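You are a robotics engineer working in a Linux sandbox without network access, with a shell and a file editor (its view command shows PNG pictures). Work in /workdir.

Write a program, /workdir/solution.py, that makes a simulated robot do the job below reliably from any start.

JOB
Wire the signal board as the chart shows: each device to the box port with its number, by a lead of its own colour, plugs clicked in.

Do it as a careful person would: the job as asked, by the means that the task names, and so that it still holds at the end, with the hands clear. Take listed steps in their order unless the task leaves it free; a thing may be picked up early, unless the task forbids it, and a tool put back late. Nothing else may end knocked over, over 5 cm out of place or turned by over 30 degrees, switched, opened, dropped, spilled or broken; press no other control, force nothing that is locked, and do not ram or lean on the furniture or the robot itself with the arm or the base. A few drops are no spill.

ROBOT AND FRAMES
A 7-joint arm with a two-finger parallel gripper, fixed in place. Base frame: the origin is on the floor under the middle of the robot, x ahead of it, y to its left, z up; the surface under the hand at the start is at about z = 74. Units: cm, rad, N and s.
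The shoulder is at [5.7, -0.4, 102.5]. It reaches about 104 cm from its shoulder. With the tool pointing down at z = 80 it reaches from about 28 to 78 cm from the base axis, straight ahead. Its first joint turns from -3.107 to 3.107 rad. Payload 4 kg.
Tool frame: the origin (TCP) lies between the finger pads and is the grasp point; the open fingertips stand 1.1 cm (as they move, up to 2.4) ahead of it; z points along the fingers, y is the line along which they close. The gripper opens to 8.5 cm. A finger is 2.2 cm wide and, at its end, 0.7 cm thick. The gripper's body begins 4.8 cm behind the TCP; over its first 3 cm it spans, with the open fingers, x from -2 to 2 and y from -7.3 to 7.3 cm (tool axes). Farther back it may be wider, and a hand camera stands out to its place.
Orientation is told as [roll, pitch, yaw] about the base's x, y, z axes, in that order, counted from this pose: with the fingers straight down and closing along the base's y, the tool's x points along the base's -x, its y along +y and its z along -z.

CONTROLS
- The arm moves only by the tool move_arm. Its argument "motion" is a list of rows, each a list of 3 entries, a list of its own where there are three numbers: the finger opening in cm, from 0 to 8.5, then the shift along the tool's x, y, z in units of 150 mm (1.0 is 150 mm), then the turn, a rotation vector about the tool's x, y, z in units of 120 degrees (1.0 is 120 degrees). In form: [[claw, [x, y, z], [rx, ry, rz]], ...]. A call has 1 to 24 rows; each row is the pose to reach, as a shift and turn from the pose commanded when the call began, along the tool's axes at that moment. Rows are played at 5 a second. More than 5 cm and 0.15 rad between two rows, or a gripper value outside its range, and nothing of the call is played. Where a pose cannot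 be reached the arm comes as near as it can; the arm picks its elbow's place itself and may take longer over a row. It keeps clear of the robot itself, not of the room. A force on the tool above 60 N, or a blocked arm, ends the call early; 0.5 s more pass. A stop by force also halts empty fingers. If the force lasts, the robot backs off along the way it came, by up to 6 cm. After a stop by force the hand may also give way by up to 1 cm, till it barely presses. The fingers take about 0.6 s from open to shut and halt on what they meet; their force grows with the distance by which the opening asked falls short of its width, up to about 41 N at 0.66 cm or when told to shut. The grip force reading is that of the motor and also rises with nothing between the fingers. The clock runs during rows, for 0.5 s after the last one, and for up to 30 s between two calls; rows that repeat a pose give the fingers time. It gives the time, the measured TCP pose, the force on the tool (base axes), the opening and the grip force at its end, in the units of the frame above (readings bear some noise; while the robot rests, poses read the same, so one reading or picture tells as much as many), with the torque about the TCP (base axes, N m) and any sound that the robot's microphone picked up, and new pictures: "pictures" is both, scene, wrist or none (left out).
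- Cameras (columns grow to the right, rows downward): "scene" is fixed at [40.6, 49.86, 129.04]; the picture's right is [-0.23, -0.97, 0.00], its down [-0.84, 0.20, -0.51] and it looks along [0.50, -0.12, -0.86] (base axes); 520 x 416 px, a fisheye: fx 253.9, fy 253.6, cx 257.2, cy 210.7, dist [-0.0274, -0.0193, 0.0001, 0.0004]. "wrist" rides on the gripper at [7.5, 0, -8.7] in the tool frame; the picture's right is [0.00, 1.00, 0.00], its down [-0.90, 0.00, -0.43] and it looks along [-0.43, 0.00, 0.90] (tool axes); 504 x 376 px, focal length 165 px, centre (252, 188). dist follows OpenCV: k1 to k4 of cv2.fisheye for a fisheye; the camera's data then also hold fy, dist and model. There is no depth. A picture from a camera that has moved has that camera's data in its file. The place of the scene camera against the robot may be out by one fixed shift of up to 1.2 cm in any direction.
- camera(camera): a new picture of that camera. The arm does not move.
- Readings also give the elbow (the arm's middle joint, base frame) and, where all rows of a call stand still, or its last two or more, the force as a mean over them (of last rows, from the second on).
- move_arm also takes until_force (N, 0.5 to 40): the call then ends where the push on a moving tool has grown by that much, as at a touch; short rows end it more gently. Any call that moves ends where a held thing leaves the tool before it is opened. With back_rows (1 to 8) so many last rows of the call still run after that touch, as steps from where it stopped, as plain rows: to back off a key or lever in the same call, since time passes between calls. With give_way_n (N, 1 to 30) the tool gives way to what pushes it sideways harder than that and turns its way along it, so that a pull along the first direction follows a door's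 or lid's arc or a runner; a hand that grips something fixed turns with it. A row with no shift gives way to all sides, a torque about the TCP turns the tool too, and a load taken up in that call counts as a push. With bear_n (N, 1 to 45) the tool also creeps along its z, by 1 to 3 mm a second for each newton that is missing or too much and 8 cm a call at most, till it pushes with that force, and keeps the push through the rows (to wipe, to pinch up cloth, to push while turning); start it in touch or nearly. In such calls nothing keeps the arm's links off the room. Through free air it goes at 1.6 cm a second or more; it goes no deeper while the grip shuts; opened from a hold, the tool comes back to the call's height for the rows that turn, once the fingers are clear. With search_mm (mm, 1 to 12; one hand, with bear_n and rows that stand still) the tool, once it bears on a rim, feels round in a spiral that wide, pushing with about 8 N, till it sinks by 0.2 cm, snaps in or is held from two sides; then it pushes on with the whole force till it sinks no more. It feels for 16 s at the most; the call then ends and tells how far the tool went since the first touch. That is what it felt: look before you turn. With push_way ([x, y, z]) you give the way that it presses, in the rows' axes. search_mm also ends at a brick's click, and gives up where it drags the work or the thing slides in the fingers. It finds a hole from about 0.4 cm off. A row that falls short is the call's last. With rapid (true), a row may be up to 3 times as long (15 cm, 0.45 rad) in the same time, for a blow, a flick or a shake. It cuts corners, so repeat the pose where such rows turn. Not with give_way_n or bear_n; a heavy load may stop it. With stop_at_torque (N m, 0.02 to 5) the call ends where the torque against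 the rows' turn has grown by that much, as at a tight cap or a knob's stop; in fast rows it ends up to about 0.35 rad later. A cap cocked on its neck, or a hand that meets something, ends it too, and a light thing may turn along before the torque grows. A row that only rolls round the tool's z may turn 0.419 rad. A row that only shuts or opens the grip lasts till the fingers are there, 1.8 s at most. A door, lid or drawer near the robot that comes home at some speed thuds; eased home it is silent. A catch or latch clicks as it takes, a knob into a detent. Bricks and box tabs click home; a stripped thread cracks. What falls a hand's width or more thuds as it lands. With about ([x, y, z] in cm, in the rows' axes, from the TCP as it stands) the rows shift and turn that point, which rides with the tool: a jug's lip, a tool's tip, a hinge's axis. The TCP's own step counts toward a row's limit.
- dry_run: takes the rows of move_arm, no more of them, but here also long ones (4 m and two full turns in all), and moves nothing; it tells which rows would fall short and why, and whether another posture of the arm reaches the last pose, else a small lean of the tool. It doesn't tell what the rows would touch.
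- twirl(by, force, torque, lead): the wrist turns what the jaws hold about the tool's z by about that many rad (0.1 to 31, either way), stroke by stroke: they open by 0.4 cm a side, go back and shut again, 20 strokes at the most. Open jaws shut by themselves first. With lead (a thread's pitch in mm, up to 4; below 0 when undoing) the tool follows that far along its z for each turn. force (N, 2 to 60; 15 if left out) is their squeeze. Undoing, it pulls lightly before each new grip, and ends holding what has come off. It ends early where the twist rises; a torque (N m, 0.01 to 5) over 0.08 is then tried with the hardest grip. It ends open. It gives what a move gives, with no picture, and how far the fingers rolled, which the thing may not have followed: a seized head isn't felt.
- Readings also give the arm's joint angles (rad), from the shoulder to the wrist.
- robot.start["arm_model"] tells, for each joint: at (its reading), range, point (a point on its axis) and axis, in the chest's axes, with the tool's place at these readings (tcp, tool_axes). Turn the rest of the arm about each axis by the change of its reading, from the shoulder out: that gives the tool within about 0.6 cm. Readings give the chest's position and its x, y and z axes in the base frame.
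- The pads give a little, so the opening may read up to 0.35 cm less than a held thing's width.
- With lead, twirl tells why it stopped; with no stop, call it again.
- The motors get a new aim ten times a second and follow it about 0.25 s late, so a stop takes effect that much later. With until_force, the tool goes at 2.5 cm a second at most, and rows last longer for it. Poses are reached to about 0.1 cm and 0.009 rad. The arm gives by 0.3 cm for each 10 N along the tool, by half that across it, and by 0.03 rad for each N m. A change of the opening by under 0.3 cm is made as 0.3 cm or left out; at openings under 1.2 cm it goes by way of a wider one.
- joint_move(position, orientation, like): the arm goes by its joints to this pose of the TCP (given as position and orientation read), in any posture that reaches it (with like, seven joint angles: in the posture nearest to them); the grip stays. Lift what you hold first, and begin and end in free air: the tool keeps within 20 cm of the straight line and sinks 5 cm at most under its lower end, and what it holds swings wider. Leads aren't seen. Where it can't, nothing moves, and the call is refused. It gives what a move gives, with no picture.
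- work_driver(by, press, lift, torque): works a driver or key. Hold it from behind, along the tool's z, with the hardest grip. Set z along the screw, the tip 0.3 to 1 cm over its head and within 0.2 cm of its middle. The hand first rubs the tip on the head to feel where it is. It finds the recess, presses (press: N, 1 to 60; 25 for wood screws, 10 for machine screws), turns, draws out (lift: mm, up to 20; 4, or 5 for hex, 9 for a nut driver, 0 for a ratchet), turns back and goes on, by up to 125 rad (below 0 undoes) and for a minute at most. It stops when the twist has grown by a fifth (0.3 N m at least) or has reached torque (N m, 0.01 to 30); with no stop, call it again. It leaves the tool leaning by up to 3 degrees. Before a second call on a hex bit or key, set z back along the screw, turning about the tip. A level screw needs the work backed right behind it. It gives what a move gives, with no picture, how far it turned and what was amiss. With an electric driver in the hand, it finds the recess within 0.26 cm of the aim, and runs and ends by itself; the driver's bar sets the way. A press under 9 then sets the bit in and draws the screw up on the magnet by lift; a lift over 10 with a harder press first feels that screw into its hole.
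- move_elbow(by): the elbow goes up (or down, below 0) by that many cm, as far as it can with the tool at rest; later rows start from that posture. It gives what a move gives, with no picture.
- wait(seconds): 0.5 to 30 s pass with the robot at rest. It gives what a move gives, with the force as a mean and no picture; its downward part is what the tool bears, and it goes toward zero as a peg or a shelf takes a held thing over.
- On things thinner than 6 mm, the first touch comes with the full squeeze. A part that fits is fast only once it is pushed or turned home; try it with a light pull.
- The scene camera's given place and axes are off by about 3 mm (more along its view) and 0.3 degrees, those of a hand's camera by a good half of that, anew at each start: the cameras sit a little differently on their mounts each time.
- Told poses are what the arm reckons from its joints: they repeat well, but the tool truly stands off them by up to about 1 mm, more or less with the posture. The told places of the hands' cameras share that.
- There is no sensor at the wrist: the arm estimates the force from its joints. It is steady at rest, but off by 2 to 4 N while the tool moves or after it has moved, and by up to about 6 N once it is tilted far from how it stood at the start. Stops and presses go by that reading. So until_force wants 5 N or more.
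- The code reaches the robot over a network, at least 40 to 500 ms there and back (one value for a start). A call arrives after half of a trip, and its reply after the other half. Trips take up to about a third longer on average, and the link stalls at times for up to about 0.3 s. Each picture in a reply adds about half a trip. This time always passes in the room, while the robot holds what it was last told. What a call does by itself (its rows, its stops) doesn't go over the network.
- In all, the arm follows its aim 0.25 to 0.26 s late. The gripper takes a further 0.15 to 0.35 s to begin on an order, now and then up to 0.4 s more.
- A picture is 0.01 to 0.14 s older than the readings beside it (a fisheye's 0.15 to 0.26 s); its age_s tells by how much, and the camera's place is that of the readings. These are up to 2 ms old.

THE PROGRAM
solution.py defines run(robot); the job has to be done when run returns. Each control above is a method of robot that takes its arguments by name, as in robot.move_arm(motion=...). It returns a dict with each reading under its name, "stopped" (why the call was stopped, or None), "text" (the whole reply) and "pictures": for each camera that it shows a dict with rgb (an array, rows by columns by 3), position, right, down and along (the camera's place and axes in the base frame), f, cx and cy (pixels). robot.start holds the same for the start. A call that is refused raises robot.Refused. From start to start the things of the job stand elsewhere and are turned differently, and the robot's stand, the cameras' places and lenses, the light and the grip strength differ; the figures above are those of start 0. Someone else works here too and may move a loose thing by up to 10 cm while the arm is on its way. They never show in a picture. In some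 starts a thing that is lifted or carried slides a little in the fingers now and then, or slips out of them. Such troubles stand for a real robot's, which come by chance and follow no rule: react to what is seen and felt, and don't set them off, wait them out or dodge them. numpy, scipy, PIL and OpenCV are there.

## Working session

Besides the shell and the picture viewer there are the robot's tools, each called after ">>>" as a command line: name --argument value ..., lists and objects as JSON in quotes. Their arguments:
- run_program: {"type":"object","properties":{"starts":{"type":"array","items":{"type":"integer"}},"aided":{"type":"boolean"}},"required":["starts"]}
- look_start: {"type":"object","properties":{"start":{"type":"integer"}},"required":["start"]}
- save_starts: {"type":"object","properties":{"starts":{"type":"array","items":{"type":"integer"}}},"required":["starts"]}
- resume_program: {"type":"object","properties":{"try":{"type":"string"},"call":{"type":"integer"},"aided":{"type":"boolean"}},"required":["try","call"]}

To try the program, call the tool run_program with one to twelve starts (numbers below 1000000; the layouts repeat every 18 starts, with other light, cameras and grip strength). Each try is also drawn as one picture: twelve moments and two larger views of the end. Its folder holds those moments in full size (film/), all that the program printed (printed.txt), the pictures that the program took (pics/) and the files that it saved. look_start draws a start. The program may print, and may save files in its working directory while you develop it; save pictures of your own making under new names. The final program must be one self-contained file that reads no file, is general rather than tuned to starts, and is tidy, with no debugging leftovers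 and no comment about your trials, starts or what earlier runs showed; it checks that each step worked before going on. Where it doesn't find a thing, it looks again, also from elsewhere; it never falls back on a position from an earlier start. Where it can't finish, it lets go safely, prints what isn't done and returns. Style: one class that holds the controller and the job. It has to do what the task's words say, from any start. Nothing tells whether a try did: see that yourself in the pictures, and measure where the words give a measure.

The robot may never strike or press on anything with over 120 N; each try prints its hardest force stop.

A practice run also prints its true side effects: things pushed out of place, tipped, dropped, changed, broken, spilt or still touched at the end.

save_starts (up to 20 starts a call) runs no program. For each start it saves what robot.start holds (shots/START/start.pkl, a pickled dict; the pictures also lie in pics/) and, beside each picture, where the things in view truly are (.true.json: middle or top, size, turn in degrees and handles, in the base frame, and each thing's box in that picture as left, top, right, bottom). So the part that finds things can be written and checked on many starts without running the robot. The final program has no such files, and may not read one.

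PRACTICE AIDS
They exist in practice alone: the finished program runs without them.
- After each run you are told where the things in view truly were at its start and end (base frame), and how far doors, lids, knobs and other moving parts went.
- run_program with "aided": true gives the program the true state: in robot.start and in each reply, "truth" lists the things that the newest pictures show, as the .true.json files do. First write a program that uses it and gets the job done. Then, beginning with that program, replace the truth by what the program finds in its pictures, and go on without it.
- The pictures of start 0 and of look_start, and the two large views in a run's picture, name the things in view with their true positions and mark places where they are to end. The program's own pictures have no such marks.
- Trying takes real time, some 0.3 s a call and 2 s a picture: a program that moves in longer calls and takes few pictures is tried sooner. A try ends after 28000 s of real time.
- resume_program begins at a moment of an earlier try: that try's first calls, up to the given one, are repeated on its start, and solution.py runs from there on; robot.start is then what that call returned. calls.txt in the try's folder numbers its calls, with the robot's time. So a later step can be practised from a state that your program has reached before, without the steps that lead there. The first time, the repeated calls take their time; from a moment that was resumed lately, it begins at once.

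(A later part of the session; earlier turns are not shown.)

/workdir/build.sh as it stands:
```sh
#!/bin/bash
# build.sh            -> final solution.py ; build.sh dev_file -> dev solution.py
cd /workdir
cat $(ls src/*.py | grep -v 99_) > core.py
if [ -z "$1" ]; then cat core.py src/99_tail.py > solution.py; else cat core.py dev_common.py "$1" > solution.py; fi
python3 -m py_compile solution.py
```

```bash
cd /workdir; cat src/80_job* src/99_tail*; cat dev_common.py d_a.py sm.py
```

```text
    # ------------------------------------------------------------------- job

    def trace(self, *words):
        pass

    def survey(self):
        """Finds the board, the chart and the leads, and calibrates the hand's camera on the way."""
        self.take_ready_posture()
        self.grip(READY)
        for x, y in ((58, 6), (58, -20), (58, 30), (45, 0), (72, 0)):
            shot = self.look(np.array([x, y, self.table + BOARD_HEIGHT]), 44, 0, 0.25)
            if shot:
                self.read_white(shot)
                self.board = self.spot_board(shot)
            if self.board:
                break
        else:
            raise Trouble("the board was not found")
        self.chart = Record(origin=self.board.origin, axes=self.board.axes, low=(20, -60, -9), high=(60, 60, 28))
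        overview = shot
        for aside in (0, 15, -15):
            shot = self.look(self.from_board([26, aside, 0]), 48, 0, 0.7)
            if shot and self.find_chart(shot):
                break
        views = [self.look(self.from_board([3, v, 0]), distance, heading, lean) for v, distance, heading, lean in
                 ((4, 20, 1.5, 0.35), (0, 21, 0, 0.1), (0, 20, 0, 0.65), (-4, 20, -1.5, 0.35))]
        height = self.feel_height()
        scans = [self.look(self.from_board([u, v, -BOARD_HEIGHT]), 30, 0, 0.1) for u, v in
                 ((-4, -28), (18, -28), (18, 30), (-4, 30))]
        views, scans = [s for s in views if s], [s for s in scans if s]
        if not self.calibrate(views + scans, height):
            raise Trouble("the board could not be measured")
        self.find_edge(overview)
        self.wires = self.read_wiring(views)
        if not self.wires:
            raise Trouble("the labels could not be read")
        self.sweep = 1 if self.to_board(self.arm.point[0])[1] < 0 else -1
        self.wires.sort(key=lambda wire: self.sweep * wire.port[1])
        u, v = np.meshgrid(np.arange(self.edge - 3, 40, 0.4), np.arange(-60, 60, 0.4), indexing="ij")
        self.ground = self.from_board(np.stack([u, v, 0 * u + 0.3 - BOARD_HEIGHT], -1))
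        self.clutter = np.zeros(u.shape, bool)
        for shot in scans:
            self.take_stock(shot)

    def scan(self, point, distance=28):
        shot = self.look(point, distance, heading_of(point), 0.15, strict=0.5)
        return self.take_stock(shot) if shot else []

    def scan_table(self):
        for u, v in ((-4, -28), (18, -30), (18, 30), (-4, 30), (-12, 0), (30, 36), (30, -36), (4, 48), (4, -48), (17, 0)):
            self.scan(self.from_board([u, v, -BOARD_HEIGHT]), 30)

    def best_of(self, plugs, rate, styles):
        """The plug with the least sum of its rating and its grasp's cost, and that grasp."""
        best = (np.inf, None, None)
        for plug in sorted(plugs, key=rate):
            grasp = rate(plug) < best[0] and self.any_grasp(plug, styles)
            if grasp and rate(plug) + grasp.cost < best[0]:
                best = (rate(plug) + grasp.cost, plug, grasp)
        return best[1:]

    def search(self, wire, points, rate, lean=0.2):
        """Looks round each point in turn for a plug in any attitude that can be grasped."""
        for point in points:
            plugs = self.inspect(wire.colour, point, self.board.axes[:, 1], 8.0, heading_of(self.board.axes[:, 0]), 5.0, lean)
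            plug, grasp = self.best_of(plugs, rate, wire.styles)
            if plug:
                return plug, grasp
        return None, None

    def surroundings(self, point):
        """Points on the table that cover the area round this one, nearest first."""
        u, v, _ = self.to_board(point)
        places = [(np.clip(u + a, self.lane(), 18), v + b, 1 - BOARD_HEIGHT) for a in (0, -11, 11) for b in (0, -11, 11)]
        places = sorted(set(places), key=lambda place: np.hypot(place[0] - u, place[1] - v))
        return list(self.from_board(places))

    def find_lead(self, wire, bend):
        """A measured plug of a loose lead of the wire's colour, and a grasp for it.

        Leads on the side where the board is finished go first, while few leads arch in the way.
        """
        free_ends = [other.end for other in self.wires if other.colour == wire.colour and len(self.seated_of(other)) == 1]

        def rate(plug):
            u, v, _ = self.to_board(plug.centre)
            if any(length(plug.centre - end) < 2.5 for end in free_ends):
                return np.inf
            return u / 3 - 9 * self.sweep * np.sign(v) - 2.5 * bend * self.bend_of(plug)

        if wire.end is not None:
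            point, wire.end = wire.end, None
            plug, grasp = self.search(wire, self.surroundings(point), lambda p: length(p.centre - point) / 2)
            if plug:
                wire.bend = self.bend_of(plug) or wire.bend * (length(plug.centre - point) < 2.5)
                return plug, grasp
        while self.stale:
            self.scan(self.stale.pop())
        scanned = False
        for _ in range(4):
            rough, grasp = self.best_of([p for p in self.loose if p.colour == wire.colour], rate, wire.styles)
            if rough:
                self.trace("chosen", rough.colour, self.to_board(rough.centre), np.degrees(heading_of(rough.way)), grasp.for_plugging, self.bend_of(rough))
                heading = heading_of(rough.centre)
                heading += 0.5 * wrap(heading_of(rough.way) - heading) * grasp.for_plugging
                plugs = self.inspect(wire.colour, rough.centre, unit(np.cross(UP, rough.way)), 2.0, heading, 3.5)
                plug, grasp = self.best_of(plugs, lambda p: 3 * length(p.centre - rough.centre), wire.styles)
                if plug is None:
                    self.forget(rough)
                    self.scan(rough.centre)
            elif scanned:
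                places = [(u, v, 1 - BOARD_HEIGHT) for u in (self.lane() + 2, 2, 13) for v in (-22, -11, 0, 11, 22)]
                plug, grasp = self.search(wire, self.from_board(places), rate)
            else:
                self.scan_table()
                plug, scanned = None, True
            if plug:
                wire.bend = self.bend_of(plug)
                return plug, grasp
        raise Trouble("no %s lead could be found" % wire.colour)

    def hangs_over_edge(self, point):
        """Whether a lead was last seen crossing the table's front edge near this point."""
        local = self.to_board(self.ground)
        strip = (np.abs(local[..., 0] - self.edge - 0.3) < 0.5) & (np.abs(local[..., 1] - self.to_board(point)[1]) < 10)
        return self.clutter[strip].sum() >= 3

    def find_free_end(self, wire, anchor):
        """The measured second plug of a lead that has one end in the anchor socket, and a grasp for it."""
        base = self.socket_point(anchor)

        def rate(plug):
            known = any(length(plug.centre - other.centre) < 1.2 and plug.way @ other.way > 0.9 for other in wire.others)
            if known or length(plug.centre - base) > 28:
                return np.inf
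            return length(plug.centre - wire.end) / 4 + 6 * abs(self.bend_of(plug))

        points = [point for point in self.surroundings(wire.end) if length(point - base) < 24]
        front = self.from_board([PLATE_SPAN[0] - 0.6, self.to_board(wire.end)[1], 2.5 - BOARD_HEIGHT])
        for places, lean in ((points[:1], 0.2), ([front], 0.7), (points[1:], 0.2)):
            plug, grasp = self.search(wire, places, rate, lean)
            if plug:
                return plug, grasp
        wire.inwards = np.clip(wire.inwards + (2.7 if self.hangs_over_edge(wire.end) else -1.5), -2.0, 3.5)
        return None, None

    def take_lead(self, wire):
        """Takes a loose lead by one plug; False if it first had to be laid within reach."""
        plug, grasp = self.find_lead(wire, -np.sign(self.plan_insertion(wire.device)))
        wire.end = plug.centre
        self.take(plug, grasp)
        self.stale.append(plug.centre - 4 * plug.way)
        self.loose = [p for p in self.loose if p.colour != plug.colour or length(p.centre - plug.centre) > 5.5]
        if not grasp.for_plugging:
            wire.end = self.lay_within_reach(wire.styles, wire.bend)
            return False
        self.clutter &= segment_distance(self.ground, plug.centre + 2 * plug.way, plug.centre - 17 * plug.way) > 6
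        wire.others = [p for p in self.loose if p.colour == wire.colour]
        return True

    def plug_first_end(self, wire):
        bearing = self.plan_insertion(wire.device, -wire.bend)
        wire.end, wire.moves = self.carry_lead(wire.device, bearing, wire.bend, wire.inwards), 0
        self.insert(wire.device, bearing)

    def seated_of(self, wire):
        return [socket for socket in (wire.device, wire.port) if socket in self.seated]

    def advance(self, wire):
        """Takes the next step that a wire needs."""
        if not self.seated_of(wire):
            wire.styles = self.styles_for(wire.device, STEEP)
            if self.take_lead(wire):
                self.plug_first_end(wire)
            return
        anchor, = self.seated_of(wire)
        socket = wire.port if anchor == wire.device else wire.device
        wire.styles = self.styles_for(socket, SHALLOW)
        plug, grasp = self.find_free_end(wire, anchor) if wire.moves < 4 else (None, None)
        self.trace("FREE END", self.to_board(wire.end)[:2], plug and (self.to_board(plug.centre) + [0, 0, 4], np.degrees([heading_of(plug.way), np.arcsin(plug.way[2])]), grasp.for_plugging))
        if plug is None:
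            self.unplug(anchor, wire)
            self.plug_first_end(wire)
            return
        wire.end, wire.moves = plug.centre, wire.moves + 1
        self.take(plug, grasp)
        if grasp.for_plugging:
            bearing = self.plan_insertion(socket)
            self.carry_free_end(anchor, socket, bearing)
            self.insert(socket, bearing)
        else:
            wire.end = self.stand_free_end(anchor, wire.styles)

    def let_go(self):
        """Lowers the held plug onto what is under it and opens the fingers; gives its place."""
        tip = self.position + self.axes @ (self.held.centre + TIP * self.held.way)
        self.glide(self.position - max(tip[2] - self.table - PLUG_RADIUS, 0) * UP, step=0.4, until_force=7)
        place = self.position + self.axes @ self.held.centre
        self.release()
        self.glide(self.aim[0] + 2 * UP - 3 * self.axes[:, 2], step=1.0)
        return place

    def recover(self, wire):
        """Gets the hand free after a step that failed, laying down what it holds."""
        if self.held is not None:
            wire.end = self.position + self.axes @ self.held.centre
            self.grip(0.0)
            if self.still_holds():
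                self.glide(self.aim[0] + 4 * UP, step=1.0)
                try:
                    anchors = self.seated_of(wire)
                    wire.end = self.stand_free_end(anchors[0], wire.styles) if anchors else self.lay_within_reach(STEEP, wire.bend)
                except Trouble:
                    wire.end = self.let_go()
                return
        self.release()
        self.glide(self.aim[0] + 2 * UP - 3 * self.axes[:, 2], step=1.0)
        if self.awkwardness(self.joints) > 2.5:
            self.take_ready_posture()

    def is_empty(self, shot, socket):
        """Whether a picture from nearly above shows the socket's colourless hole."""
        point, circle = self.socket_point(socket), level(np.arange(12) * np.pi / 6)
        sight = self.eye(shot)[0] - point
        pixels = self.project(shot, point + np.array([0.15 * circle, circle]))
        if length(sight[:2]) > 0.45 * sight[2] or sample(shot.free, pixels).min() < 0.9:
            return False
        hole, ring = np.ptp(sample(shot.rgb / self.white, pixels), axis=-1)
        light = np.percentile(shot.rgb.max(-1)[shot.free > 0], 80)
        return hole.mean() < max(0.48 * np.percentile(ring, 30), 0.07 * light)

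    def check_sockets(self, known):
        """Looks whether a plug has been pulled out, twice if one was heard; the known loose plugs are not that one."""
        heard, self.popped, count = self.popped, False, len(self.seated)
        places = [self.socket_local(socket)[1] for socket in self.seated] or [0.0]
        for u, margin, way in ((6.5, 2, self.sweep), (9.0, -2, -self.sweep)):
            for v in np.linspace(min(places) - margin, max(places) + margin, 2 + int(np.ptp(places) / 8))[::way]:
                shot = self.look(self.from_board([u, v, 0]), 29, heading_of(self.board.axes[:, 0]), 0.1)
                for wire in self.wires if shot else []:
                    for socket in self.seated_of(wire):
                        if self.is_empty(shot, socket):
                            self.trace("EMPTY", socket)
                            self.seated.remove(socket)
                            wire.end, wire.moves = self.socket_point(socket), 0
                            wire.others = [plug for plug in known if plug.colour == wire.colour]
            if len(self.seated) < count or not heard:
                break

    def next_wire(self, last):
        """The wire to work on: the last one while it is under way, else the first that is not done."""
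        waiting = [wire for wire in self.wires if len(self.seated_of(wire)) < 2 and wire.steps < 14]
        if any(wire is last for wire in waiting) and self.seated_of(last):
            return last
        return min(waiting, key=lambda wire: wire.steps // 8, default=None)

    def work(self):
        """Takes step after step till every wire is done and seen to be so, or has used up its steps."""
        wire = self.next_wire(None)
        while wire:
            known = list(self.loose)
            wire.steps += 1
            try:
                self.advance(wire)
            except Trouble as trouble:
                self.trace("TROUBLE", trouble)
                self.recover(wire)
            for _ in range(3):
                if self.popped or self.next_wire(wire) is None:
                    self.check_sockets(known)
                if not self.popped:
                    break
            wire = self.next_wire(wire)

    def run(self):
        try:
            self.survey()
            self.work()
        except Trouble as trouble:
            print("Stopped:", trouble)
        try:
            if self.held is not None:
                self.let_go()
            self.glide(self.raised(self.here(), 32, 0, 0)[:3])
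        except Trouble as trouble:
            print("The hand could not be taken clear:", trouble)
        undone = [wire.port[1] + 1 for wire in self.wires if len(self.seated_of(wire)) < 2]
        if not self.wires:
            print("Not done: no device is wired.")
        elif undone:
            print("Not done: the leads to ports", ", ".join(map(str, sorted(undone))))
        else:
            print("Every device is wired to its port.")


def run(robot):
    SignalBoardJob(robot).run()


import pickle, time, sys, traceback
np.set_printoptions(precision=2, suppress=True, linewidth=220)
LOG = open("log.txt", "w")
class Counter:
    def __init__(self, robot, n=0):
        self.__dict__.update(r=robot, n=n, start=robot.start, Refused=robot.Refused, last=None)
    def __getattr__(self, name):
        f = getattr(self.r, name)
        def call(**k):
            self.n += 1
            self.last = f(**k)
            return self.last
        return call
class DevBase(SignalBoardJob):
    def __init__(self, robot, state=None):
        self.t0 = time.time(); self.shots = []
        if state:
            d = pickle.load(open(state, "rb")); n = d.pop("n")
            self.__dict__.update(d); self.robot = Counter(robot, n)
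            if "position" in robot.start: self.note(robot.start)
        else:
            super().__init__(Counter(robot))
    def checkpoint(self, name):
        d = {k: v for k, v in self.__dict__.items() if k not in ("robot", "shots", "t0", "reply")}
        d["n"] = self.robot.n
        d["reply"] = {k: v for k, v in self.reply.items() if k != "pictures"}
        pickle.dump(d, open("ck_%s.pkl" % name, "wb")); self.log("CHECKPOINT", name, "call", self.robot.n)
    def log(self, *a):
        print("[%5.0f %4.0f]" % (self.reply["time"], time.time() - self.t0), *a, file=LOG, flush=True)
    def note(self, reply):
        super().note(reply)
        h = reply.get("heard")
        if h and h != "snap": self.log("HEARD", h, "call", getattr(self.robot, "n", 0))
    def shoot(self):
        s = super().shoot()
        self.shots.append(Record(rgb=s.rgb.astype(np.uint8), f=s.f, tcp=s.tcp, tool=s.tool, centre=s.centre, time=self.reply["time"], joints=self.joints, truth=self.robot.last.get("truth")))
        s.id = len(self.shots) - 1
        return s
    def play(self, poses, opening=None, **o):
        ok = super().play(poses, opening, **o)
        if not ok and not ("until_force" in o and self.reply["stopped"]):
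            self.log("play failed:", self.position, self.joints, [l[:160] for l in self.reply["text"].split("\n") if l.startswith(("stopped", "out of"))])
        return ok
    def swing(self, p, a, j):
        t = self.reply["time"]; q = self.joints
        ok = super().swing(p, a, j); self.log("swing", ok, "%.1fs" % (self.reply["time"] - t)); return ok
    def raise_elbow(self):
        t = self.reply["time"]; q = self.joints; p = self.position
        super().raise_elbow(); self.log("elbow", q, "->", self.joints, self.position - p, "%.1fs" % (self.reply["time"] - t))
    def dump(self, **extra):
        pickle.dump(dict(shots=self.shots, board=self.board, mount=self.mount, chart=self.chart, table=self.table, white=self.white, edge=self.edge, **extra), open("dump.pkl", "wb"))
    def trace(self, *a):
        self.log(*[np.round(x, 2) if isinstance(x, (float, np.floating)) else x for x in a], "#%d" % (len(self.shots) - 1))
    def scene(self):
        return self.robot.camera(camera="scene")
    def things(self, colour, near=None, reach=34, fresh=True):
        r = self.scene() if fresh else self.robot.last
        out = []
        for t in r.get("truth") or []:
            if colour in t["name"] and ("plug" in t["name"] or "lead" in t["name"]):
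                c = np.array(t["centre"])
                if near is None or length(c - near) < reach:
                    b = self.to_board(c) + [0, 0, 4]
                    if "plug" in t["name"]: out.append("P(%.1f %.1f %.1f t%d)" % (*b, t.get("tilt", 0)))
                    else: out.append("L(%.0f %.0f %.0f)" % tuple(b))
        return " ".join(out)
    def lead_state(self, A, reply=None):
        r = reply or self.robot.last
        T = r.get("truth") or []
        for t in T:
            if "lead" in t["name"]:
                c = np.array(t["corners"])
                for cc in (c, c[::-1]):
                    if length(cc[0] - A) < 3.6:
                        ps = [p for p in T if "plug" in p["name"] and length(np.array(p["centre"]) - cc[-1]) < 3.2]
                        ps.sort(key=lambda p: abs(length(np.array(p["centre"]) - cc[-1]) - 2.67))
                        B = np.array(ps[0]["centre"]) if ps else None
                        return cc, B
        return None, None
    def lead_text(self, A, sock):
        cc, B = self.lead_state(A)
        if cc is None: return "unseen"
        s = self.socket_local(sock) - [0, 0, 4]
        f = lambda p: "(%.0f %.0f %.0f)" % tuple(self.to_board(p) - s)
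        if B is None: return "tail%s" % f(cc[-1]) + " via " + f(cc[1]) + f(cc[2])
        w = unit(B - cc[-1])
        return "B(%5.1f %5.1f %4.1f h%4d p%3d)" % (*(self.to_board(B - 0.425 * w) - s), np.degrees(heading_of(w)), np.degrees(np.arcsin(w[2]))) + " via " + f(cc[1]) + f(cc[2])
class Dev(DevBase):
    LIMIT = 2600
    def trace(self, *a):
        if a[0] == "FREE END" and self.robot.last.get("truth") is not None:
            a = a + ("|", self.lead_text(self.socket_point(self.wire.device) + 2.1 * UP, self.wire.device), "bend", self.wire.bend)
        super().trace(*a)
    def check_sockets(self, known):
        super().check_sockets(known); self.trace("looked")
    def work(self):
        self.log("survey", self.board.origin, len(self.loose)); super().work()
    def advance(self, wire):
        self.wire = wire
        if wire.steps == 1:
            wire.steps = 0; self.checkpoint("w%d" % [w is wire for w in self.wires].index(True)); wire.steps = 1
        if wire.steps > 9 or self.reply["time"] > self.LIMIT: raise SystemExit
        super().advance(wire)
def run(robot):
    j = Dev(robot)
    try:
        j.run(); j.log("END", len(j.seated))
    except SystemExit: j.log("STOPPED")
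    except Exception:
        j.log(traceback.format_exc()[-900:])
    j.dump()
import sys,glob,re
# compact summary of logs: sm.py run-number [starts]
for d in sorted(glob.glob('/workdir/runs/%s_start*'%sys.argv[1]),key=lambda d:int(d.split('start')[1])):
    st=d.split('start')[1]
    if len(sys.argv)>2 and st not in sys.argv[2:]: continue
    out=[]
    for l in open(d+'/log.txt'):
        m=re.match(r'\[ *(\d+) +\d+\] (.*)',l)
        if not m:
            if l.strip(): out.append('\n   '+l.strip()[:150])
            continue
        t,b=m.groups(); k=b.split()[0]; sh=b.split('#')[-1] if '#' in b else ''
        if k=='CHECKPOINT': out.append('\n %s@%s/%ss'%(b.split()[1],b.split()[3],t))
        elif k=='chosen': out.append('pick'+('' if 'True' in b else '(crude)'))
        elif k=='PECKS':
            s=re.match(r"PECKS \('(.)\w+', (\d)\) (\S+) \[(.*?)\]",b); out.append('%s%s:%d'%(s[1],s[2],len(s[4].split(',')))+('' if abs(float(s[3]))<0.25 else '(s%s)'%s[3]))
        elif k=='PUSH': out[-1]+='/%d%s'%(b.count('/'),'' if 'True' in b else ' NOCLICK')
        elif k=='FREE':
            n=[float(x) for x in re.findall(r'-?\d+\.?\d*',b.split('|')[0].split('#')[0])]
            if 'None' in b: out.append('B:none#%s'%sh+' '+b.split('|')[-1].split('via')[0].strip()*('|' in b))
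            else: out.append('B(%.1f %.0f h%d p%d)%s'%(n[2],n[3],n[5],n[6],'' if 'True' in b else 'crude'))
        elif k=='TROUBLE': out.append('!%s#%s'%(b[8:].split(' #')[0].replace('the ','')[-42:],sh))
        elif k=='set': out.append('set')
        elif k in('swing','measured','insertion','closing','hanging','grip','pecks','survey'): pass
        elif k=='elbow': out.append('e')
        else: out.append(b[:110])
    print('== start',st,' '.join(out))
```

```bash
cd /workdir; ./build.sh d_a.py && python3 t_smoke.py | tail -5; python3 sm.py 038 15 8 7; cat shots.py; nproc
```

```text
    chosen yellow [20.72  2.28 -3.2 ] -100.0 False 1.0
    chosen yellow [ 11.91 -33.12  -3.2 ] -130.0 True 0
    chosen yellow [-12.81 -36.96  -3.2 ] 20.0 True 0
find Trouble no yellow lead could be found 14.5s
ready None 0.0s
== start 7 
 w0@26/58s pick(crude) set d7:3/3 B(-10.2 -20 h-94 p0) play failed: [ 69.82 -18.01  82.49] [ 0.48  1.39  0.86  1.    0.32  1.12 -1.9 ] ['stopped in row 5: the held t p8:1(s-0.59)/10 NOCLICK !plug slipped out of fingers#15 B(13.2 -18 h-126 p0)crude !fingers met something beside plug#17 B(13.2 -18 h-126 p10)crude !fingers met something beside plug#19 e B(12.8 -14 h84 p0)crude !fingers met something beside plug#33 B:none#33 unseen bend 1.0 #33 HEARD pop call 209 d7:1/4 looked #35 B(0.7 -15 h-20 p6)crude set B(-9.6 -19 h-79 p0) p8:1/3 
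 w1@314/627s pick(crude) !fingers met something beside plug#45 set d5:1/4 B(-6.2 4 h170 p-49) p7:1/3 
 w2@404/827s pick(crude) set d8:1/3 B(-6.5 -13 h-145 p-41) p6:2/3 
 w3@474/982s e pick(crude) set e d6:1/3 B(-7.0 -10 h-124 p-31)crude set B(-8.7 -9 h-120 p-25) p5:1/3 
 w4@556/1159s e pick(crude) set e d4:1/3 B(-6.9 -11 h155 p-42) p4:2/3 
 w5@648/1368s e pick(crude) set d2:1/3 B:none#119 B(-20.7   6.4 -4.2 h 170 p-62) HEARD pop call 737 d2:1/3 looked #123 B:none#143 B(-20.8   5.8 -4.3 h 175 p-61) HEARD pop call 803 d2:1/2 looked #147 B:none#167 B(-20.7   6.7 -4.3 h 175 p-62) HEARD pop call 868 d2:1/3 looked #171 B(-14.4 13 h-169 p0) p3:1/3 
 w6@916/1897s pick(crude) set d0:1/3 B(-12.7 22 h-150 p-7) p2:2/4 HEARD pop call 988 looked #188 
 w7@998/2075s pick(crude) set d3:1/4 B(-6.6 13 h170 p-44) p1:1/3 
 w8@1064/2229s pick(crude) !fingers did not close on plug alone#200 set set d1:1/3 B(-6.5 4 h179 p-50) p0:1/3 looked #213 END 18
== start 8 
 w0@26/51s pick d1:1/3 B(-9.6 5 h150 p-35) e p0:9/4 
 w1@92/177s pick(crude) set d3:3/3 B(-7.1 -8 h-169 p-44) p1:2/3 
 w2@163/311s pick(crude) set !fingers did not close on plug alone#26 !fingers did not close on plug alone#28 set d0:1/3 B(-7.6 15 h-149 p-34) p2:2/3 
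 w3@265/519s pick(crude) !plug slipped out of fingers#39 play failed: [72.22 31.1  79.85] [ 0.14  1.22 -0.43  0.73 -0.02  1.1   1.28] ['stopped in row 1: the held thin set set d2:1/3 B(-6.6 8 h148 p-41) p3:2/3 
 w4@361/706s pick d4:1/3 B(-9.6 6 h-147 p-26) p4:2/3 
 w5@417/814s pick e d6:1(s0.68)/4 B(-7.0 -16 h158 p-42) p5:2/3 
 w6@471/918s pick(crude) d8:1/3 B(-7.8 -26 h169 p-25) p6:2/3 HEARD pop call 522 looked #69 
 w7@532/1030s pick !fingers met something beside plug#72 set set d5:1/2 B(-6.5 -15 h163 p-46) p7:3/3 
 w8@625/1230s pick(crude) pick(crude) pick(crude) !fingers met something beside plug#91 !fingers met something beside plug#95 !fingers met something beside plug#97 !fingers met something beside plug#101 !fingers met something beside plug#103 !fingers met something beside plug#107 !fingers met something beside plug#109 !fingers met something beside plug#111 !fingers met something beside plug#113 STOPPED
== start 15 
 w0@26/52s pick(crude) play failed: [ 62.47 -28.6   81.49] [-0.24  1.01  0.54  1.06 -0.49  1.19 -1.01] ['stopped in row 11: the held  !t tool; commanded pose is now measured one#11 set set d1:1/3 B(-11.2 23 h104 p0) p0:1/4 
 w1@127/246s pick(crude) set e set set set set !plug did not click in#39 set d3:1(s-0.7)/10 NOCLICK d3:1(s-0.7)/10 NOCLICK d3:1(s-0.7)/10 NOCLICK d3:1(s-0.7)/10 NOCLICK !plug did not click in#41 set HEARD thud call 431 play failed: [ 57.41   4.95 107.31] [ 0.29  0.52  0.62  1.18 -0.53  1.58  1.78] ['stopped in row 19: the held  !t tool; commanded pose is now measured one#43 
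 w2@434/801s pick(crude) e set e e !there is no way to device#55 set d0:1/3 B(-12.1 13 h156 p-20) p2:2/3 
 w3@540/1008s pick(crude) set e d2:1/3 B(-9.4 18 h-165 p-30) p3:1/3 
 w4@610/1152s pick(crude) set d4:5/3 B(-7.2 -9 h172 p-39) p4:2/3 
 w5@687/1298s e pick(crude) set d6:1/3 B:none#102 unseen bend -1.0 #102 HEARD pop call 777 d6:1/4 looked #106 e B(-6.6 -8 h119 p-27)crude set B(-10.2 -8 h-146 p-37) p5:10/4 
 w6@861/1611s pick(crude) set d8:1(s0.3)/3 B(-7.0 -26 h170 p-24) p6:1/3 
 w7@944/1766s pick(crude) set set set set set set set set 
 w8@1092/2021s pick HEARD pop call 1121 !plug did not click in#172 set EMPTY ('port', 0) #177 looked #177 B(-7.8 23 h172 p-13) p0:1/3 e d7:3(s-0.5)/10 NOCLICK d7:1(s-0.5)/10 NOCLICK !plug did not click in#183 set !plug did not click in#185 set STOPPED
from off import *
# shots.py run scale cols ids...
j,shots,D=load(sys.argv[1]); ims=[]
for k in sys.argv[4:]:
    im=bright(shots[int(k)])[:300].copy(); cv2.putText(im,k,(5,20),0,0.6,(255,0,255),2); ims.append(im)
save('s',ims,int(sys.argv[3]),float(sys.argv[2]))
2
```

```bash
cd /workdir; sed -n 1,60p runs/038_start15/log.txt | cut -c1-200; cat off.py
```

```text
[    9    3] swing True 8.7s
[   52   35] survey [66.25  1.85 78.09] 18
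[   52   35] CHECKPOINT w0 call 26
[   52   36] insertion ('device', 1) 100.0 0.56 #9
[   52   37] chosen blue [-9.27 30.04 -3.2 ] -110.0 False -1.0 #9
[   58   41] measured [-6.07 28.95  0.8 ] [-107.88   -0.  ] 0.93 #11
[   58   41] measured [-9.28 29.97  0.8 ] [-107.71   -0.  ] 0.92 #11
[   67   44] closing #11
[   68   45] grip 1.57 32.1 [ 0.01 -0.06  1.82] [1. 0. 0.] [0.   0.   0.   0.62 0.   2.9  0.  ] [-107.58    0.23   -0.17] #11
[   76   52] play failed: [ 62.47 -28.6   81.49] [-0.24  1.01  0.54  1.06 -0.49  1.19 -1.01] ['stopped in row 11: the held thing left the tool; the commanded pose is now the measured one']
[   76   52] TROUBLE the hand was stopped on its way: stopped in row 11: the held thing left the tool; the commanded pose is now the measured one #11
[   80   57] insertion ('device', 1) 100.0 0.56 #11
[   93   67] measured [  8.81 -29.06   0.8 ] [90.51 -0.  ] 0.9 #17
[   93   67] measured [ 12.19 -29.     0.8 ] [90.42 -0.  ] 0.89 #17
[  102   71] closing #17
[  103   72] grip 1.57 31.7 [-0.43 -0.03  2.08] [-0.91 -0.   -0.42] [25.    0.    0.    0.62  0.    2.9   0.72] [-89.3   24.98  -0.4 ] #17
[  113   84] set down [ -5.9 -27.   -3.2] 60.0 0.0 5.94 #17
[  113   84] insertion ('device', 1) 100.0 0.56 #17
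[  120   89] measured [ -5.54 -26.63   0.8 ] [102.97  -0.  ] 0.9 #19
[  127   92] closing #19
[  129   94] grip 1.51 31.8 [0.01 0.01 1.83] [ 1.    0.   -0.01] [0.   0.   0.   0.62 0.   2.9  0.  ] [102.99  -0.4   -0.  ] #19
[  145  114] set down [ -8.9 -39.   -3.2] -100.0 0.0 8.02 #19
[  145  114] insertion ('device', 1) 100.0 0.56 #19
[  151  121] measured [ -8.75 -39.6    0.8 ] [-47.29  -0.  ] 0.95 #21
[  160  125] closing #21
[  161  126] grip 1.57 32.0 [-0.58 -0.    1.86] [0.59 0.   0.81] [54.    0.    0.    0.62 -0.1   2.9   0.32] [-47.47  54.09   0.29] #21
[  163  127] insertion ('device', 1) -90.0 4.42 #21
[  175  141] hanging #21
[  190  156] PECKS ('device', 1) -0.02 [-0.5] [0. 0.] #21
[  194  159] PUSH True -0.54/9 -0.66/14 -1.11/12 [-0.02  0.02] [-0.01  0.02] #21
[  204  166] measured [-11.23  23.36   0.8 ] [104.45  -0.  ] 0.89 #23
[  204  166] measured [-5.88 19.37  1.42] [-161.25  -22.46] 0.87 #23
[  204  166] FREE END [-8.6 21.6] (array([-11.23,  23.36,   0.8 ]), array([104.45,  -0.  ]), True) | B( -6.0   6.9  1.4 h-160 p-21) via (7 10 12)(7 11 9) bend 1.0 #23
[  214  170] closing #23
[  216  171] grip 1.57 31.4 [0.18 0.01 2.  ] [-0.92  0.    0.4 ] [-24.     0.     0.     0.62  -0.1    2.9    0.27] [-75.61 -23.78   0.  ] #23
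[  217  172] insertion ('port', 0) -95.0 0.43 #23
[  234  189] PECKS ('port', 0) -0.08 [-0.23] [0. 0.] #23
[  241  195] PUSH True -0.29/7 -0.60/11 -0.68/16 -1.08/16 [-0.04  0.06] [-0.02  0.07] #23
[  246  197] CHECKPOINT w1 call 127
[  246  198] insertion ('device', 3) 140.0 1.27 #23
[  259  206] chosen blue [-6.44 19.14 -3.2 ] 180.0 False -1.0 #27
[  263  209] measured [-6.59 19.36  1.26] [-167.86  -16.29] 0.88 #29
[  272  213] closing #29
[  274  214] grip 1.51 31.7 [0.55 0.04 2.74] [-0.91 -0.   -0.42] [25.    0.    0.    0.4   1.3   2.9   3.37] [12.41 41.2  -0.29] #29
[  286  228] set down [-8.9 30.  -3.2] 100.0 0.0 6.69 #29
[  286  229] insertion ('device', 3) 140.0 1.27 #29
[  292  233] measured [-8.15 29.78  0.8 ] [137.5   0. ] 0.91 #31
[  294  234] elbow [ 0.43  0.8  -0.65  1.53  0.78  0.94 -1.36] -> [ 0.67  0.71 -0.22  1.54  0.41  0.81 -1.1 ] [-0.01  0.    0.04] 2.8s
[  302  237] closing #31
[  303  237] grip 1.57 32.2 [ 0.04 -0.02  1.82] [1. 0. 0.] [0.   0.   0.   0.62 0.   2.9  0.  ] [137.66   0.11   0.29] #31
[  314  249] set down [-2.9 39.  -3.2] 80.0 0.0 6.08 #31
[  314  249] insertion ('device', 3) 140.0 1.27 #31
[  320  253] measured [-3.22 35.58  0.8 ] [108.21  -0.  ] 0.87 #33
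[  328  257] closing #33
[  329  258] grip 1.51 31.6 [0.   0.   1.84] [ 1.   -0.01  0.  ] [0.   0.   0.   0.62 0.   2.9  0.  ] [107.81   0.17  -0.11] #33
[  338  267] set down [-8.9 33.  -3.2] 100.0 0.0 2.48 #33
[  338  267] insertion ('device', 3) 140.0 1.27 #33
[  344  270] measured [-8.27 32.2   0.8 ] [127.66   0.  ] 0.92 #35
[  352  273] closing #35
[  354  274] grip 1.57 31.8 [ 0.02 -0.04  1.84] [1. 0. 0.] [0.   0.   0.   0.62 0.   2.9  0.  ] [127.92   0.23   0.17] #35
# offline helpers
import pickle,glob,sys,numpy as np,cv2,time
from core import *
np.set_printoptions(precision=2,suppress=True,linewidth=200)
class FakeRobot:
    class Refused(Exception): pass
def load(tag):
    d=sorted(glob.glob('runs/*'+tag))[-1]
    st=int(d.split('start')[-1])
    D=pickle.load(open(d+'/dump.pkl','rb'))
    r=FakeRobot(); r.start=pickle.load(open('shots/%d/start.pkl'%(st%18),'rb'))
    j=SignalBoardJob(r); j.mount=D['mount']; j.board=D['board']; j.chart=D['chart']
    for k in ('table','white','edge'):
        if k in D: setattr(j,k,D[k])
    shots=[]
    for s in D['shots']:
        s.rgb=s.rgb.astype(np.float32); s.tints={}
        if not hasattr(s,'free'):
            rows,columns=np.indices(s.rgb.shape[:2])
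            s.free=(rows<s.centre[1]+4.5+0.6*np.maximum(np.abs(columns-s.centre[0])-50,0)).astype(np.float32)
        shots.append(s)
    return j,shots,D
def save(name,ims,cols=1,scale=1):
    ims=[np.clip(i,0,255).astype(np.uint8) for i in ims]
    ims=[np.dstack([i]*3) if i.ndim==2 else i for i in ims]
    H=max(i.shape[0] for i in ims);W=max(i.shape[1] for i in ims)
    ims=[cv2.copyMakeBorder(i,0,H-i.shape[0]+2,0,W-i.shape[1]+2,cv2.BORDER_CONSTANT) for i in ims]
    while len(ims)%cols: ims.append(ims[0]*0)
    im=np.vstack([np.hstack(ims[i:i+cols]) for i in range(0,len(ims),cols)])
    if scale!=1: im=cv2.resize(im,None,fx=scale,fy=scale,interpolation=cv2.INTER_CUBIC if scale>1 else cv2.INTER_AREA)
    cv2.imwrite('v/'+name+'.png',im[...,::-1])
def draw_plug(j,s,im,p,col=(255,0,255),k=1):
    f=axes_from(p.way,np.cross(p.way,p.centre-j.eye(s)[0])); c=np.array([level(a) for a in np.arange(16)*np.pi/8])@f.T
    for part in (BARREL,PIN):
        r=(j.project(s,np.concatenate([p.centre+a*p.way+b*c for a,b in part]))+.5)*k-.5
        cv2.polylines(im,[(cv2.convexHull(r.astype(np.float32))*16).astype(np.int32)],True,col,1,cv2.LINE_AA,4)
def bright(s): return np.clip(s.rgb*210/np.percentile(s.rgb,90),0,255).astype(np.uint8).copy()
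def from_ck(tag,w):
    d=sorted(glob.glob('runs/*'+tag))[-1]
    j=SignalBoardJob.__new__(SignalBoardJob); j.__dict__.update(pickle.load(open(d+'/ck_w%d.pkl'%w,'rb'))); j.trace=lambda *a:print(*a); return j
def put(j,q):
    j.joints=np.array(q,float); t,a,_,_=j.forward(j.joints[None]); j.position,j.axes=t[0],a[0]; j.aim=(t[0],a[0])
def why(j,chain,count=28):
    st=j.spread(chain,count)[0]; ax=attitude(st[:,3:]); q=j.joints[None].copy(); out=[]
    for k in range(count):
        a,m=j.approach_joints(q,st[k:k+1,:3],ax[k:k+1],3)
        P,R=j.hand_at(st[k,:3],ax[k],READY); gap=(np.minimum(j.fixture_gap(P),P[:,2]-j.table-0.5)-R).min()
        print(k,st[k,:3],np.degrees(st[k,3:]),a[0],"miss %.3f jump %.2f gap %.1f arm %.1f"%(m[0],np.abs(a-q).max(),gap,j.arm_gap(a)[0])); q=a
```

```bash
cd /workdir; python3 shots.py 038_start15 1.0 3 6 7 10 11 12 13 14 16 20
```

```text
(no output)
```

View /workdir/v/s.png

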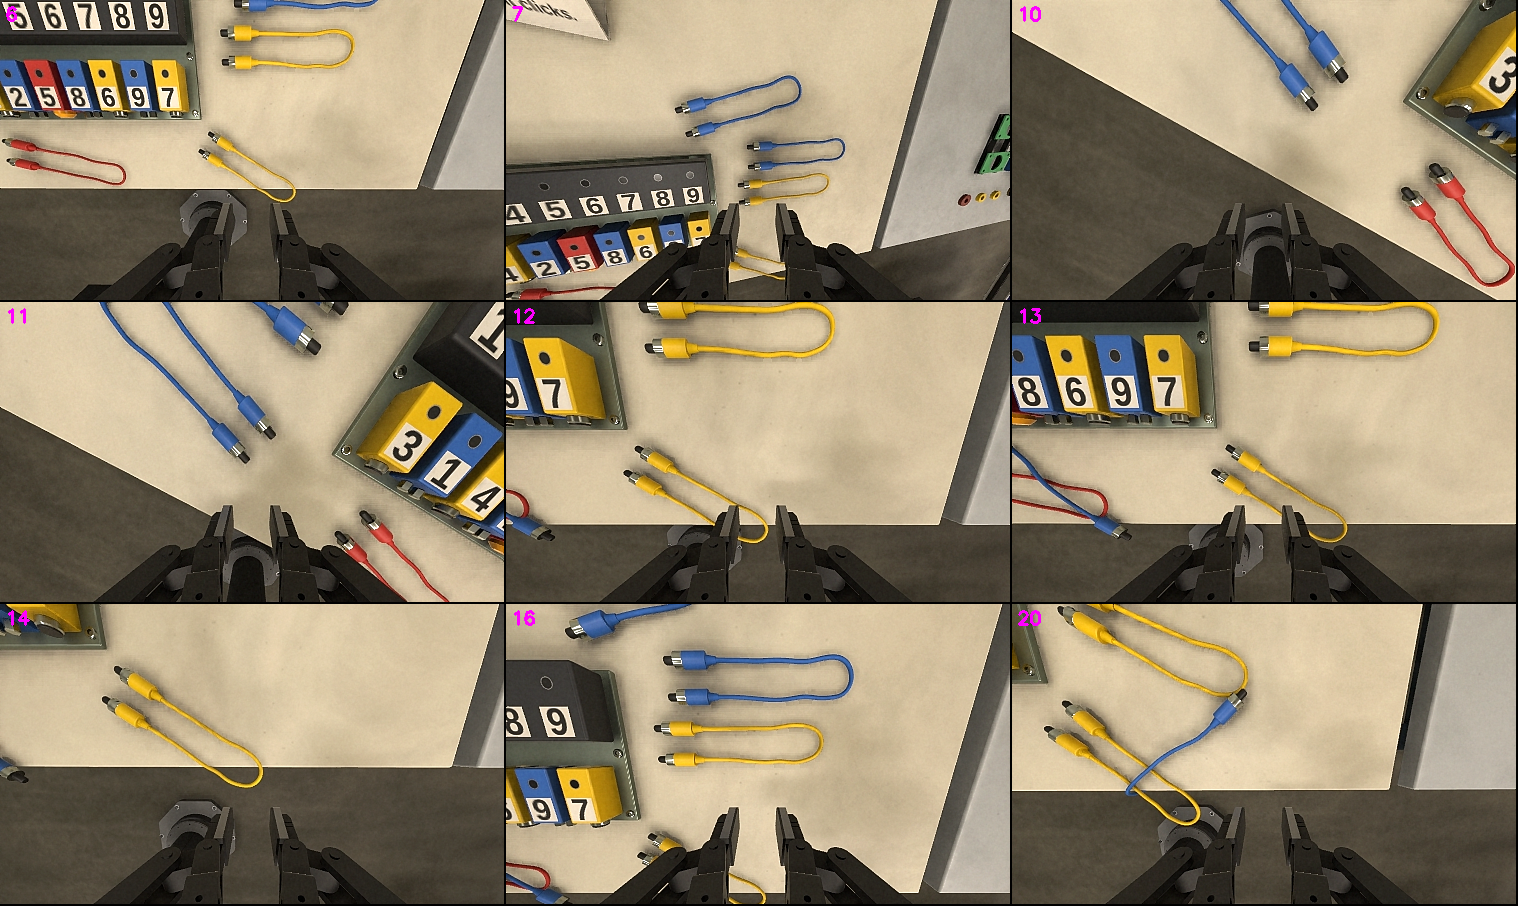

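```bash
cd /workdir; grep -n "CHECKPOINT w8" -A40 runs/038_start8/log.txt | cut -c1-170; python3 shots.py 038_start8 1.0 3 8 9 86 88 90 91 95 103 113
```

```text
210:[ 1230  993] CHECKPOINT w8 call 625
211-[ 1230  993] insertion ('device', 7) 175.0 5.39 #80
212-[ 1239 1002] chosen blue [ 10.7  -25.69  -3.2 ] 100.0 False 0 #83
213-[ 1248 1012] chosen blue [ 10.76 -25.73  -3.2 ] 100.0 False -1.0 #86
214-[ 1257 1020] chosen blue [  9.14 -25.91  -3.2 ] 90.0 False 0 #89
215-[ 1262 1024] measured [ 10.65 -25.58   0.8 ] [98.77  0.  ] 0.75 #91
216-[ 1270 1029] TROUBLE the fingers met something beside the plug #91
217-[ 1273 1031] insertion ('device', 7) 175.0 5.39 #91
218-[ 1284 1043] measured [  9.43 -25.83   1.02] [ 96.8  -13.55] 0.73 #95
219-[ 1293 1049] TROUBLE the fingers met something beside the plug #95
220-[ 1296 1051] insertion ('device', 7) 175.0 5.39 #95
221-[ 1302 1056] measured [ 10.76 -25.62   0.79] [97.28 -5.97] 0.73 #97
222-[ 1308 1062] TROUBLE the fingers met something beside the plug #97
223-[ 1311 1064] insertion ('device', 7) 175.0 5.39 #97
224-[ 1321 1072] measured [  9.48 -25.88   0.89] [ 95.77 -12.41] 0.71 #101
225-[ 1329 1076] TROUBLE the fingers met something beside the plug #101
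226-[ 1332 1078] insertion ('device', 7) 175.0 5.39 #101
227-[ 1337 1084] measured [  9.15 -25.87   0.8 ] [90.96 -0.  ] 0.74 #103
228-[ 1347 1090] TROUBLE the fingers met something beside the plug #103
229-[ 1350 1093] insertion ('device', 7) 175.0 5.39 #103
230-[ 1362 1104] measured [ 10.57 -25.61   0.8 ] [120.26  -0.  ] 0.72 #107
231-[ 1370 1108] TROUBLE the fingers met something beside the plug #107
232-[ 1374 1110] insertion ('device', 7) 175.0 5.39 #107
233-[ 1380 1116] measured [  9.22 -25.93   0.8 ] [91.18 -0.  ] 0.78 #109
234-[ 1380 1116] measured [ 10.91 -25.62   0.77] [97.7  -7.15] 0.74 #109
235-[ 1387 1120] TROUBLE the fingers met something beside the plug #109
236-[ 1390 1123] insertion ('device', 7) 175.0 5.39 #109
237-[ 1395 1128] measured [  9.32 -25.93   0.72] [91.25 -6.21] 0.77 #111
238-[ 1403 1133] TROUBLE the fingers met something beside the plug #111
239-[ 1406 1137] insertion ('device', 7) 175.0 5.39 #111
240-[ 1412 1143] measured [ 10.76 -25.66   0.76] [97.07 -6.23] 0.74 #113
241-[ 1420 1147] TROUBLE the fingers met something beside the plug #113
242-[ 1423 1149] STOPPED
```

View /workdir/v/s.png

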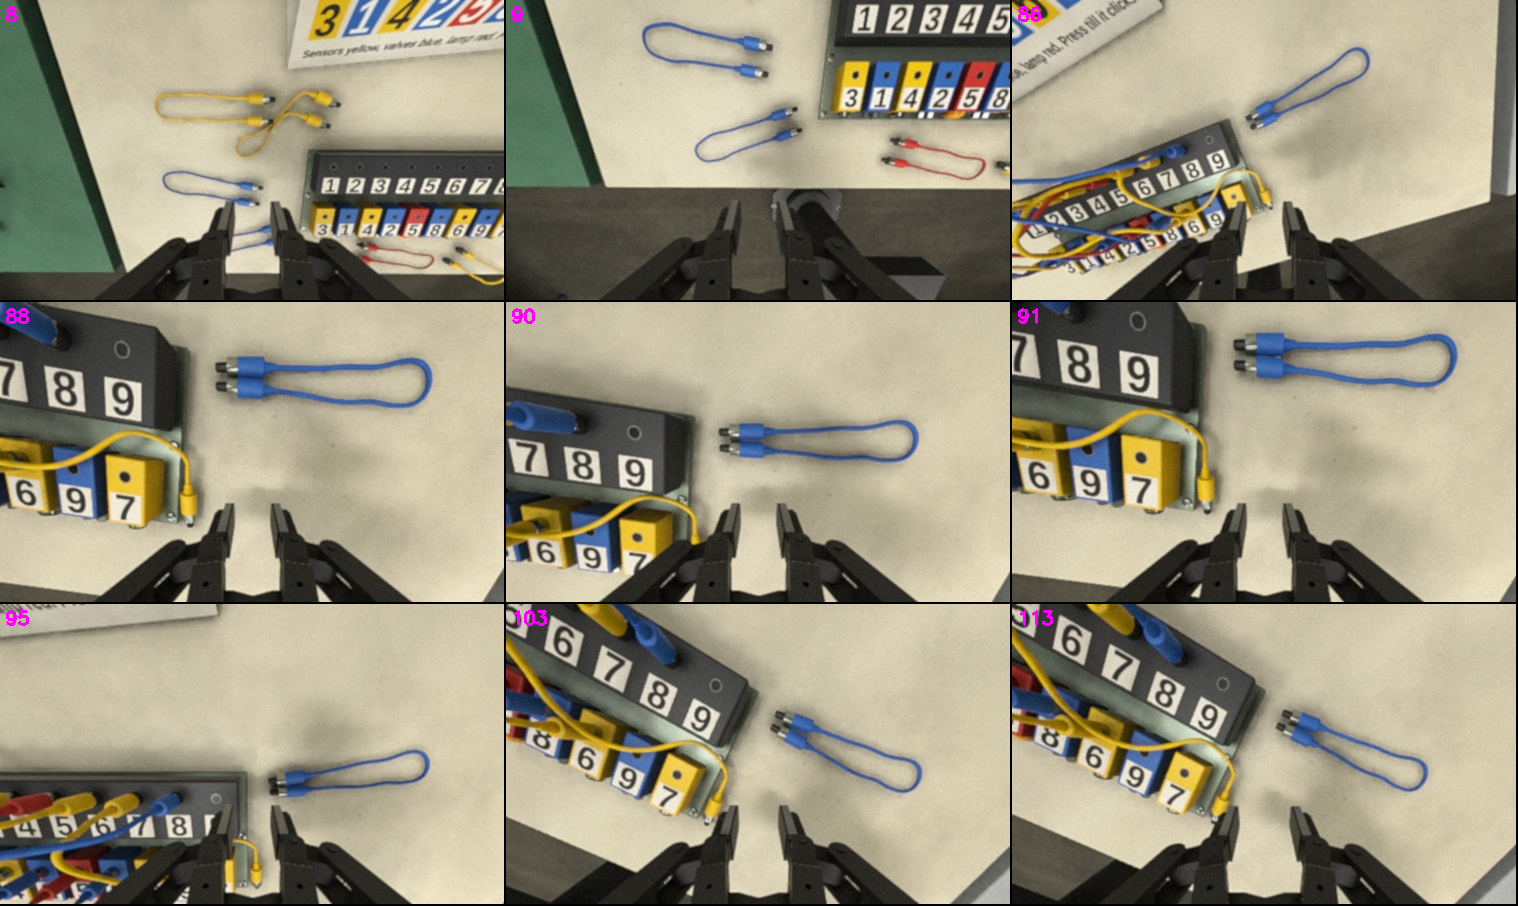

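```bash
cd /workdir; grep -n "CHECKPOINT w5" -A32 runs/038_start7/log.txt | cut -c1-200; python3 shots.py 038_start7 1.0 3 100 101 102 103 124 125 148 149 172
```

```text
173:[ 1368 1156] CHECKPOINT w5 call 648
174-[ 1368 1157] insertion ('device', 2) -120.0 1.53 #93
175-[ 1377 1161] elbow [ 1.14  0.59  0.65  1.55 -0.43  0.98  0.27] -> [ 0.82  0.53  0.14  1.54 -0.08  0.92 -0.  ] [-0.02  0.02 -0.05] 3.3s
176-[ 1380 1166] chosen yellow [12.59 27.12 -3.2 ] -90.0 False 1.0 #95
177-[ 1388 1171] measured [12.46 27.02  0.8 ] [-89.91  -0.  ] 0.97 #97
178-[ 1399 1176] closing #97
179-[ 1400 1176] grip 1.56 28.8 [0.33 0.01 2.03] [ 0.91  0.   -0.42] [-25.     0.     0.     0.62   0.     2.9    0.22] [-89.82 -24.98   0.  ] #97
180-[ 1418 1197] set down [-11.9  24.   -3.2] 100.0 0.0 8.33 #97
181-[ 1418 1198] insertion ('device', 2) -120.0 1.53 #97
182-[ 1425 1202] measured [-12.18  23.94   1.18] [ 78.57 -17.83] 1.0 #99
183-[ 1436 1207] closing #99
184-[ 1437 1209] grip 1.52 28.6 [-0.73  0.08  2.02] [0.64 0.   0.77] [50.    0.   15.    0.62 -0.1   2.9   1.49] [65.29 30.71 16.67] #99
185-[ 1439 1210] insertion ('device', 2) -120.0 1.65 #99
186-[ 1452 1222] hanging #99
187-[ 1467 1234] PECKS ('device', 2) 0.02 [-0.47] [0. 0.] #99
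188-[ 1472 1238] PUSH True -0.54/6 -0.75/14 -1.13/15 [0.02 0.07] [-0.03  0.06] #99
189-[ 1540 1282] FREE END [-8.6 17.4] None | B(-20.7   6.4 -4.2 h 170 p-62) via (0 2 10)(-20 6 -2) bend 1.0 #119
190-[ 1540 1282] insertion ('device', 2) -120.0 1.53 #119
191-[ 1550 1286] closing #119
192-[ 1552 1288] grip 1.52 28.8 [-0.44  0.02  1.85] [0.64 0.   0.76] 0 [-119.72  -40.11    0.17] #119
193-[ 1553 1289] HEARD pop call 737
194-[ 1553 1289] insertion ('device', 2) -120.0 1.53 #119
195-[ 1561 1296] hanging #119
196-[ 1575 1307] PECKS ('device', 2) 0.09 [-0.52] [0. 0.] #119
197-[ 1580 1310] PUSH True -0.56/9 -0.70/16 -1.12/12 [-0.01 -0.01] [ 0.02 -0.02] #119
198-[ 1598 1320] looked #123
199-[ 1661 1361] FREE END [-5.9 17.4] None | B(-20.8   5.8 -4.3 h 175 p-61) via (0 2 10)(-20 6 -2) bend 1.0 #143
200-[ 1661 1361] insertion ('device', 2) -120.0 1.53 #143
201-[ 1672 1365] closing #143
202-[ 1673 1366] grip 1.52 28.7 [-0.38  0.02  1.87] [0.64 0.   0.77] 0 [-120.01  -39.99    0.06] #143
203-[ 1675 1367] HEARD pop call 803
204-[ 1675 1367] insertion ('device', 2) -120.0 1.54 #143
205-[ 1682 1374] hanging #143
```

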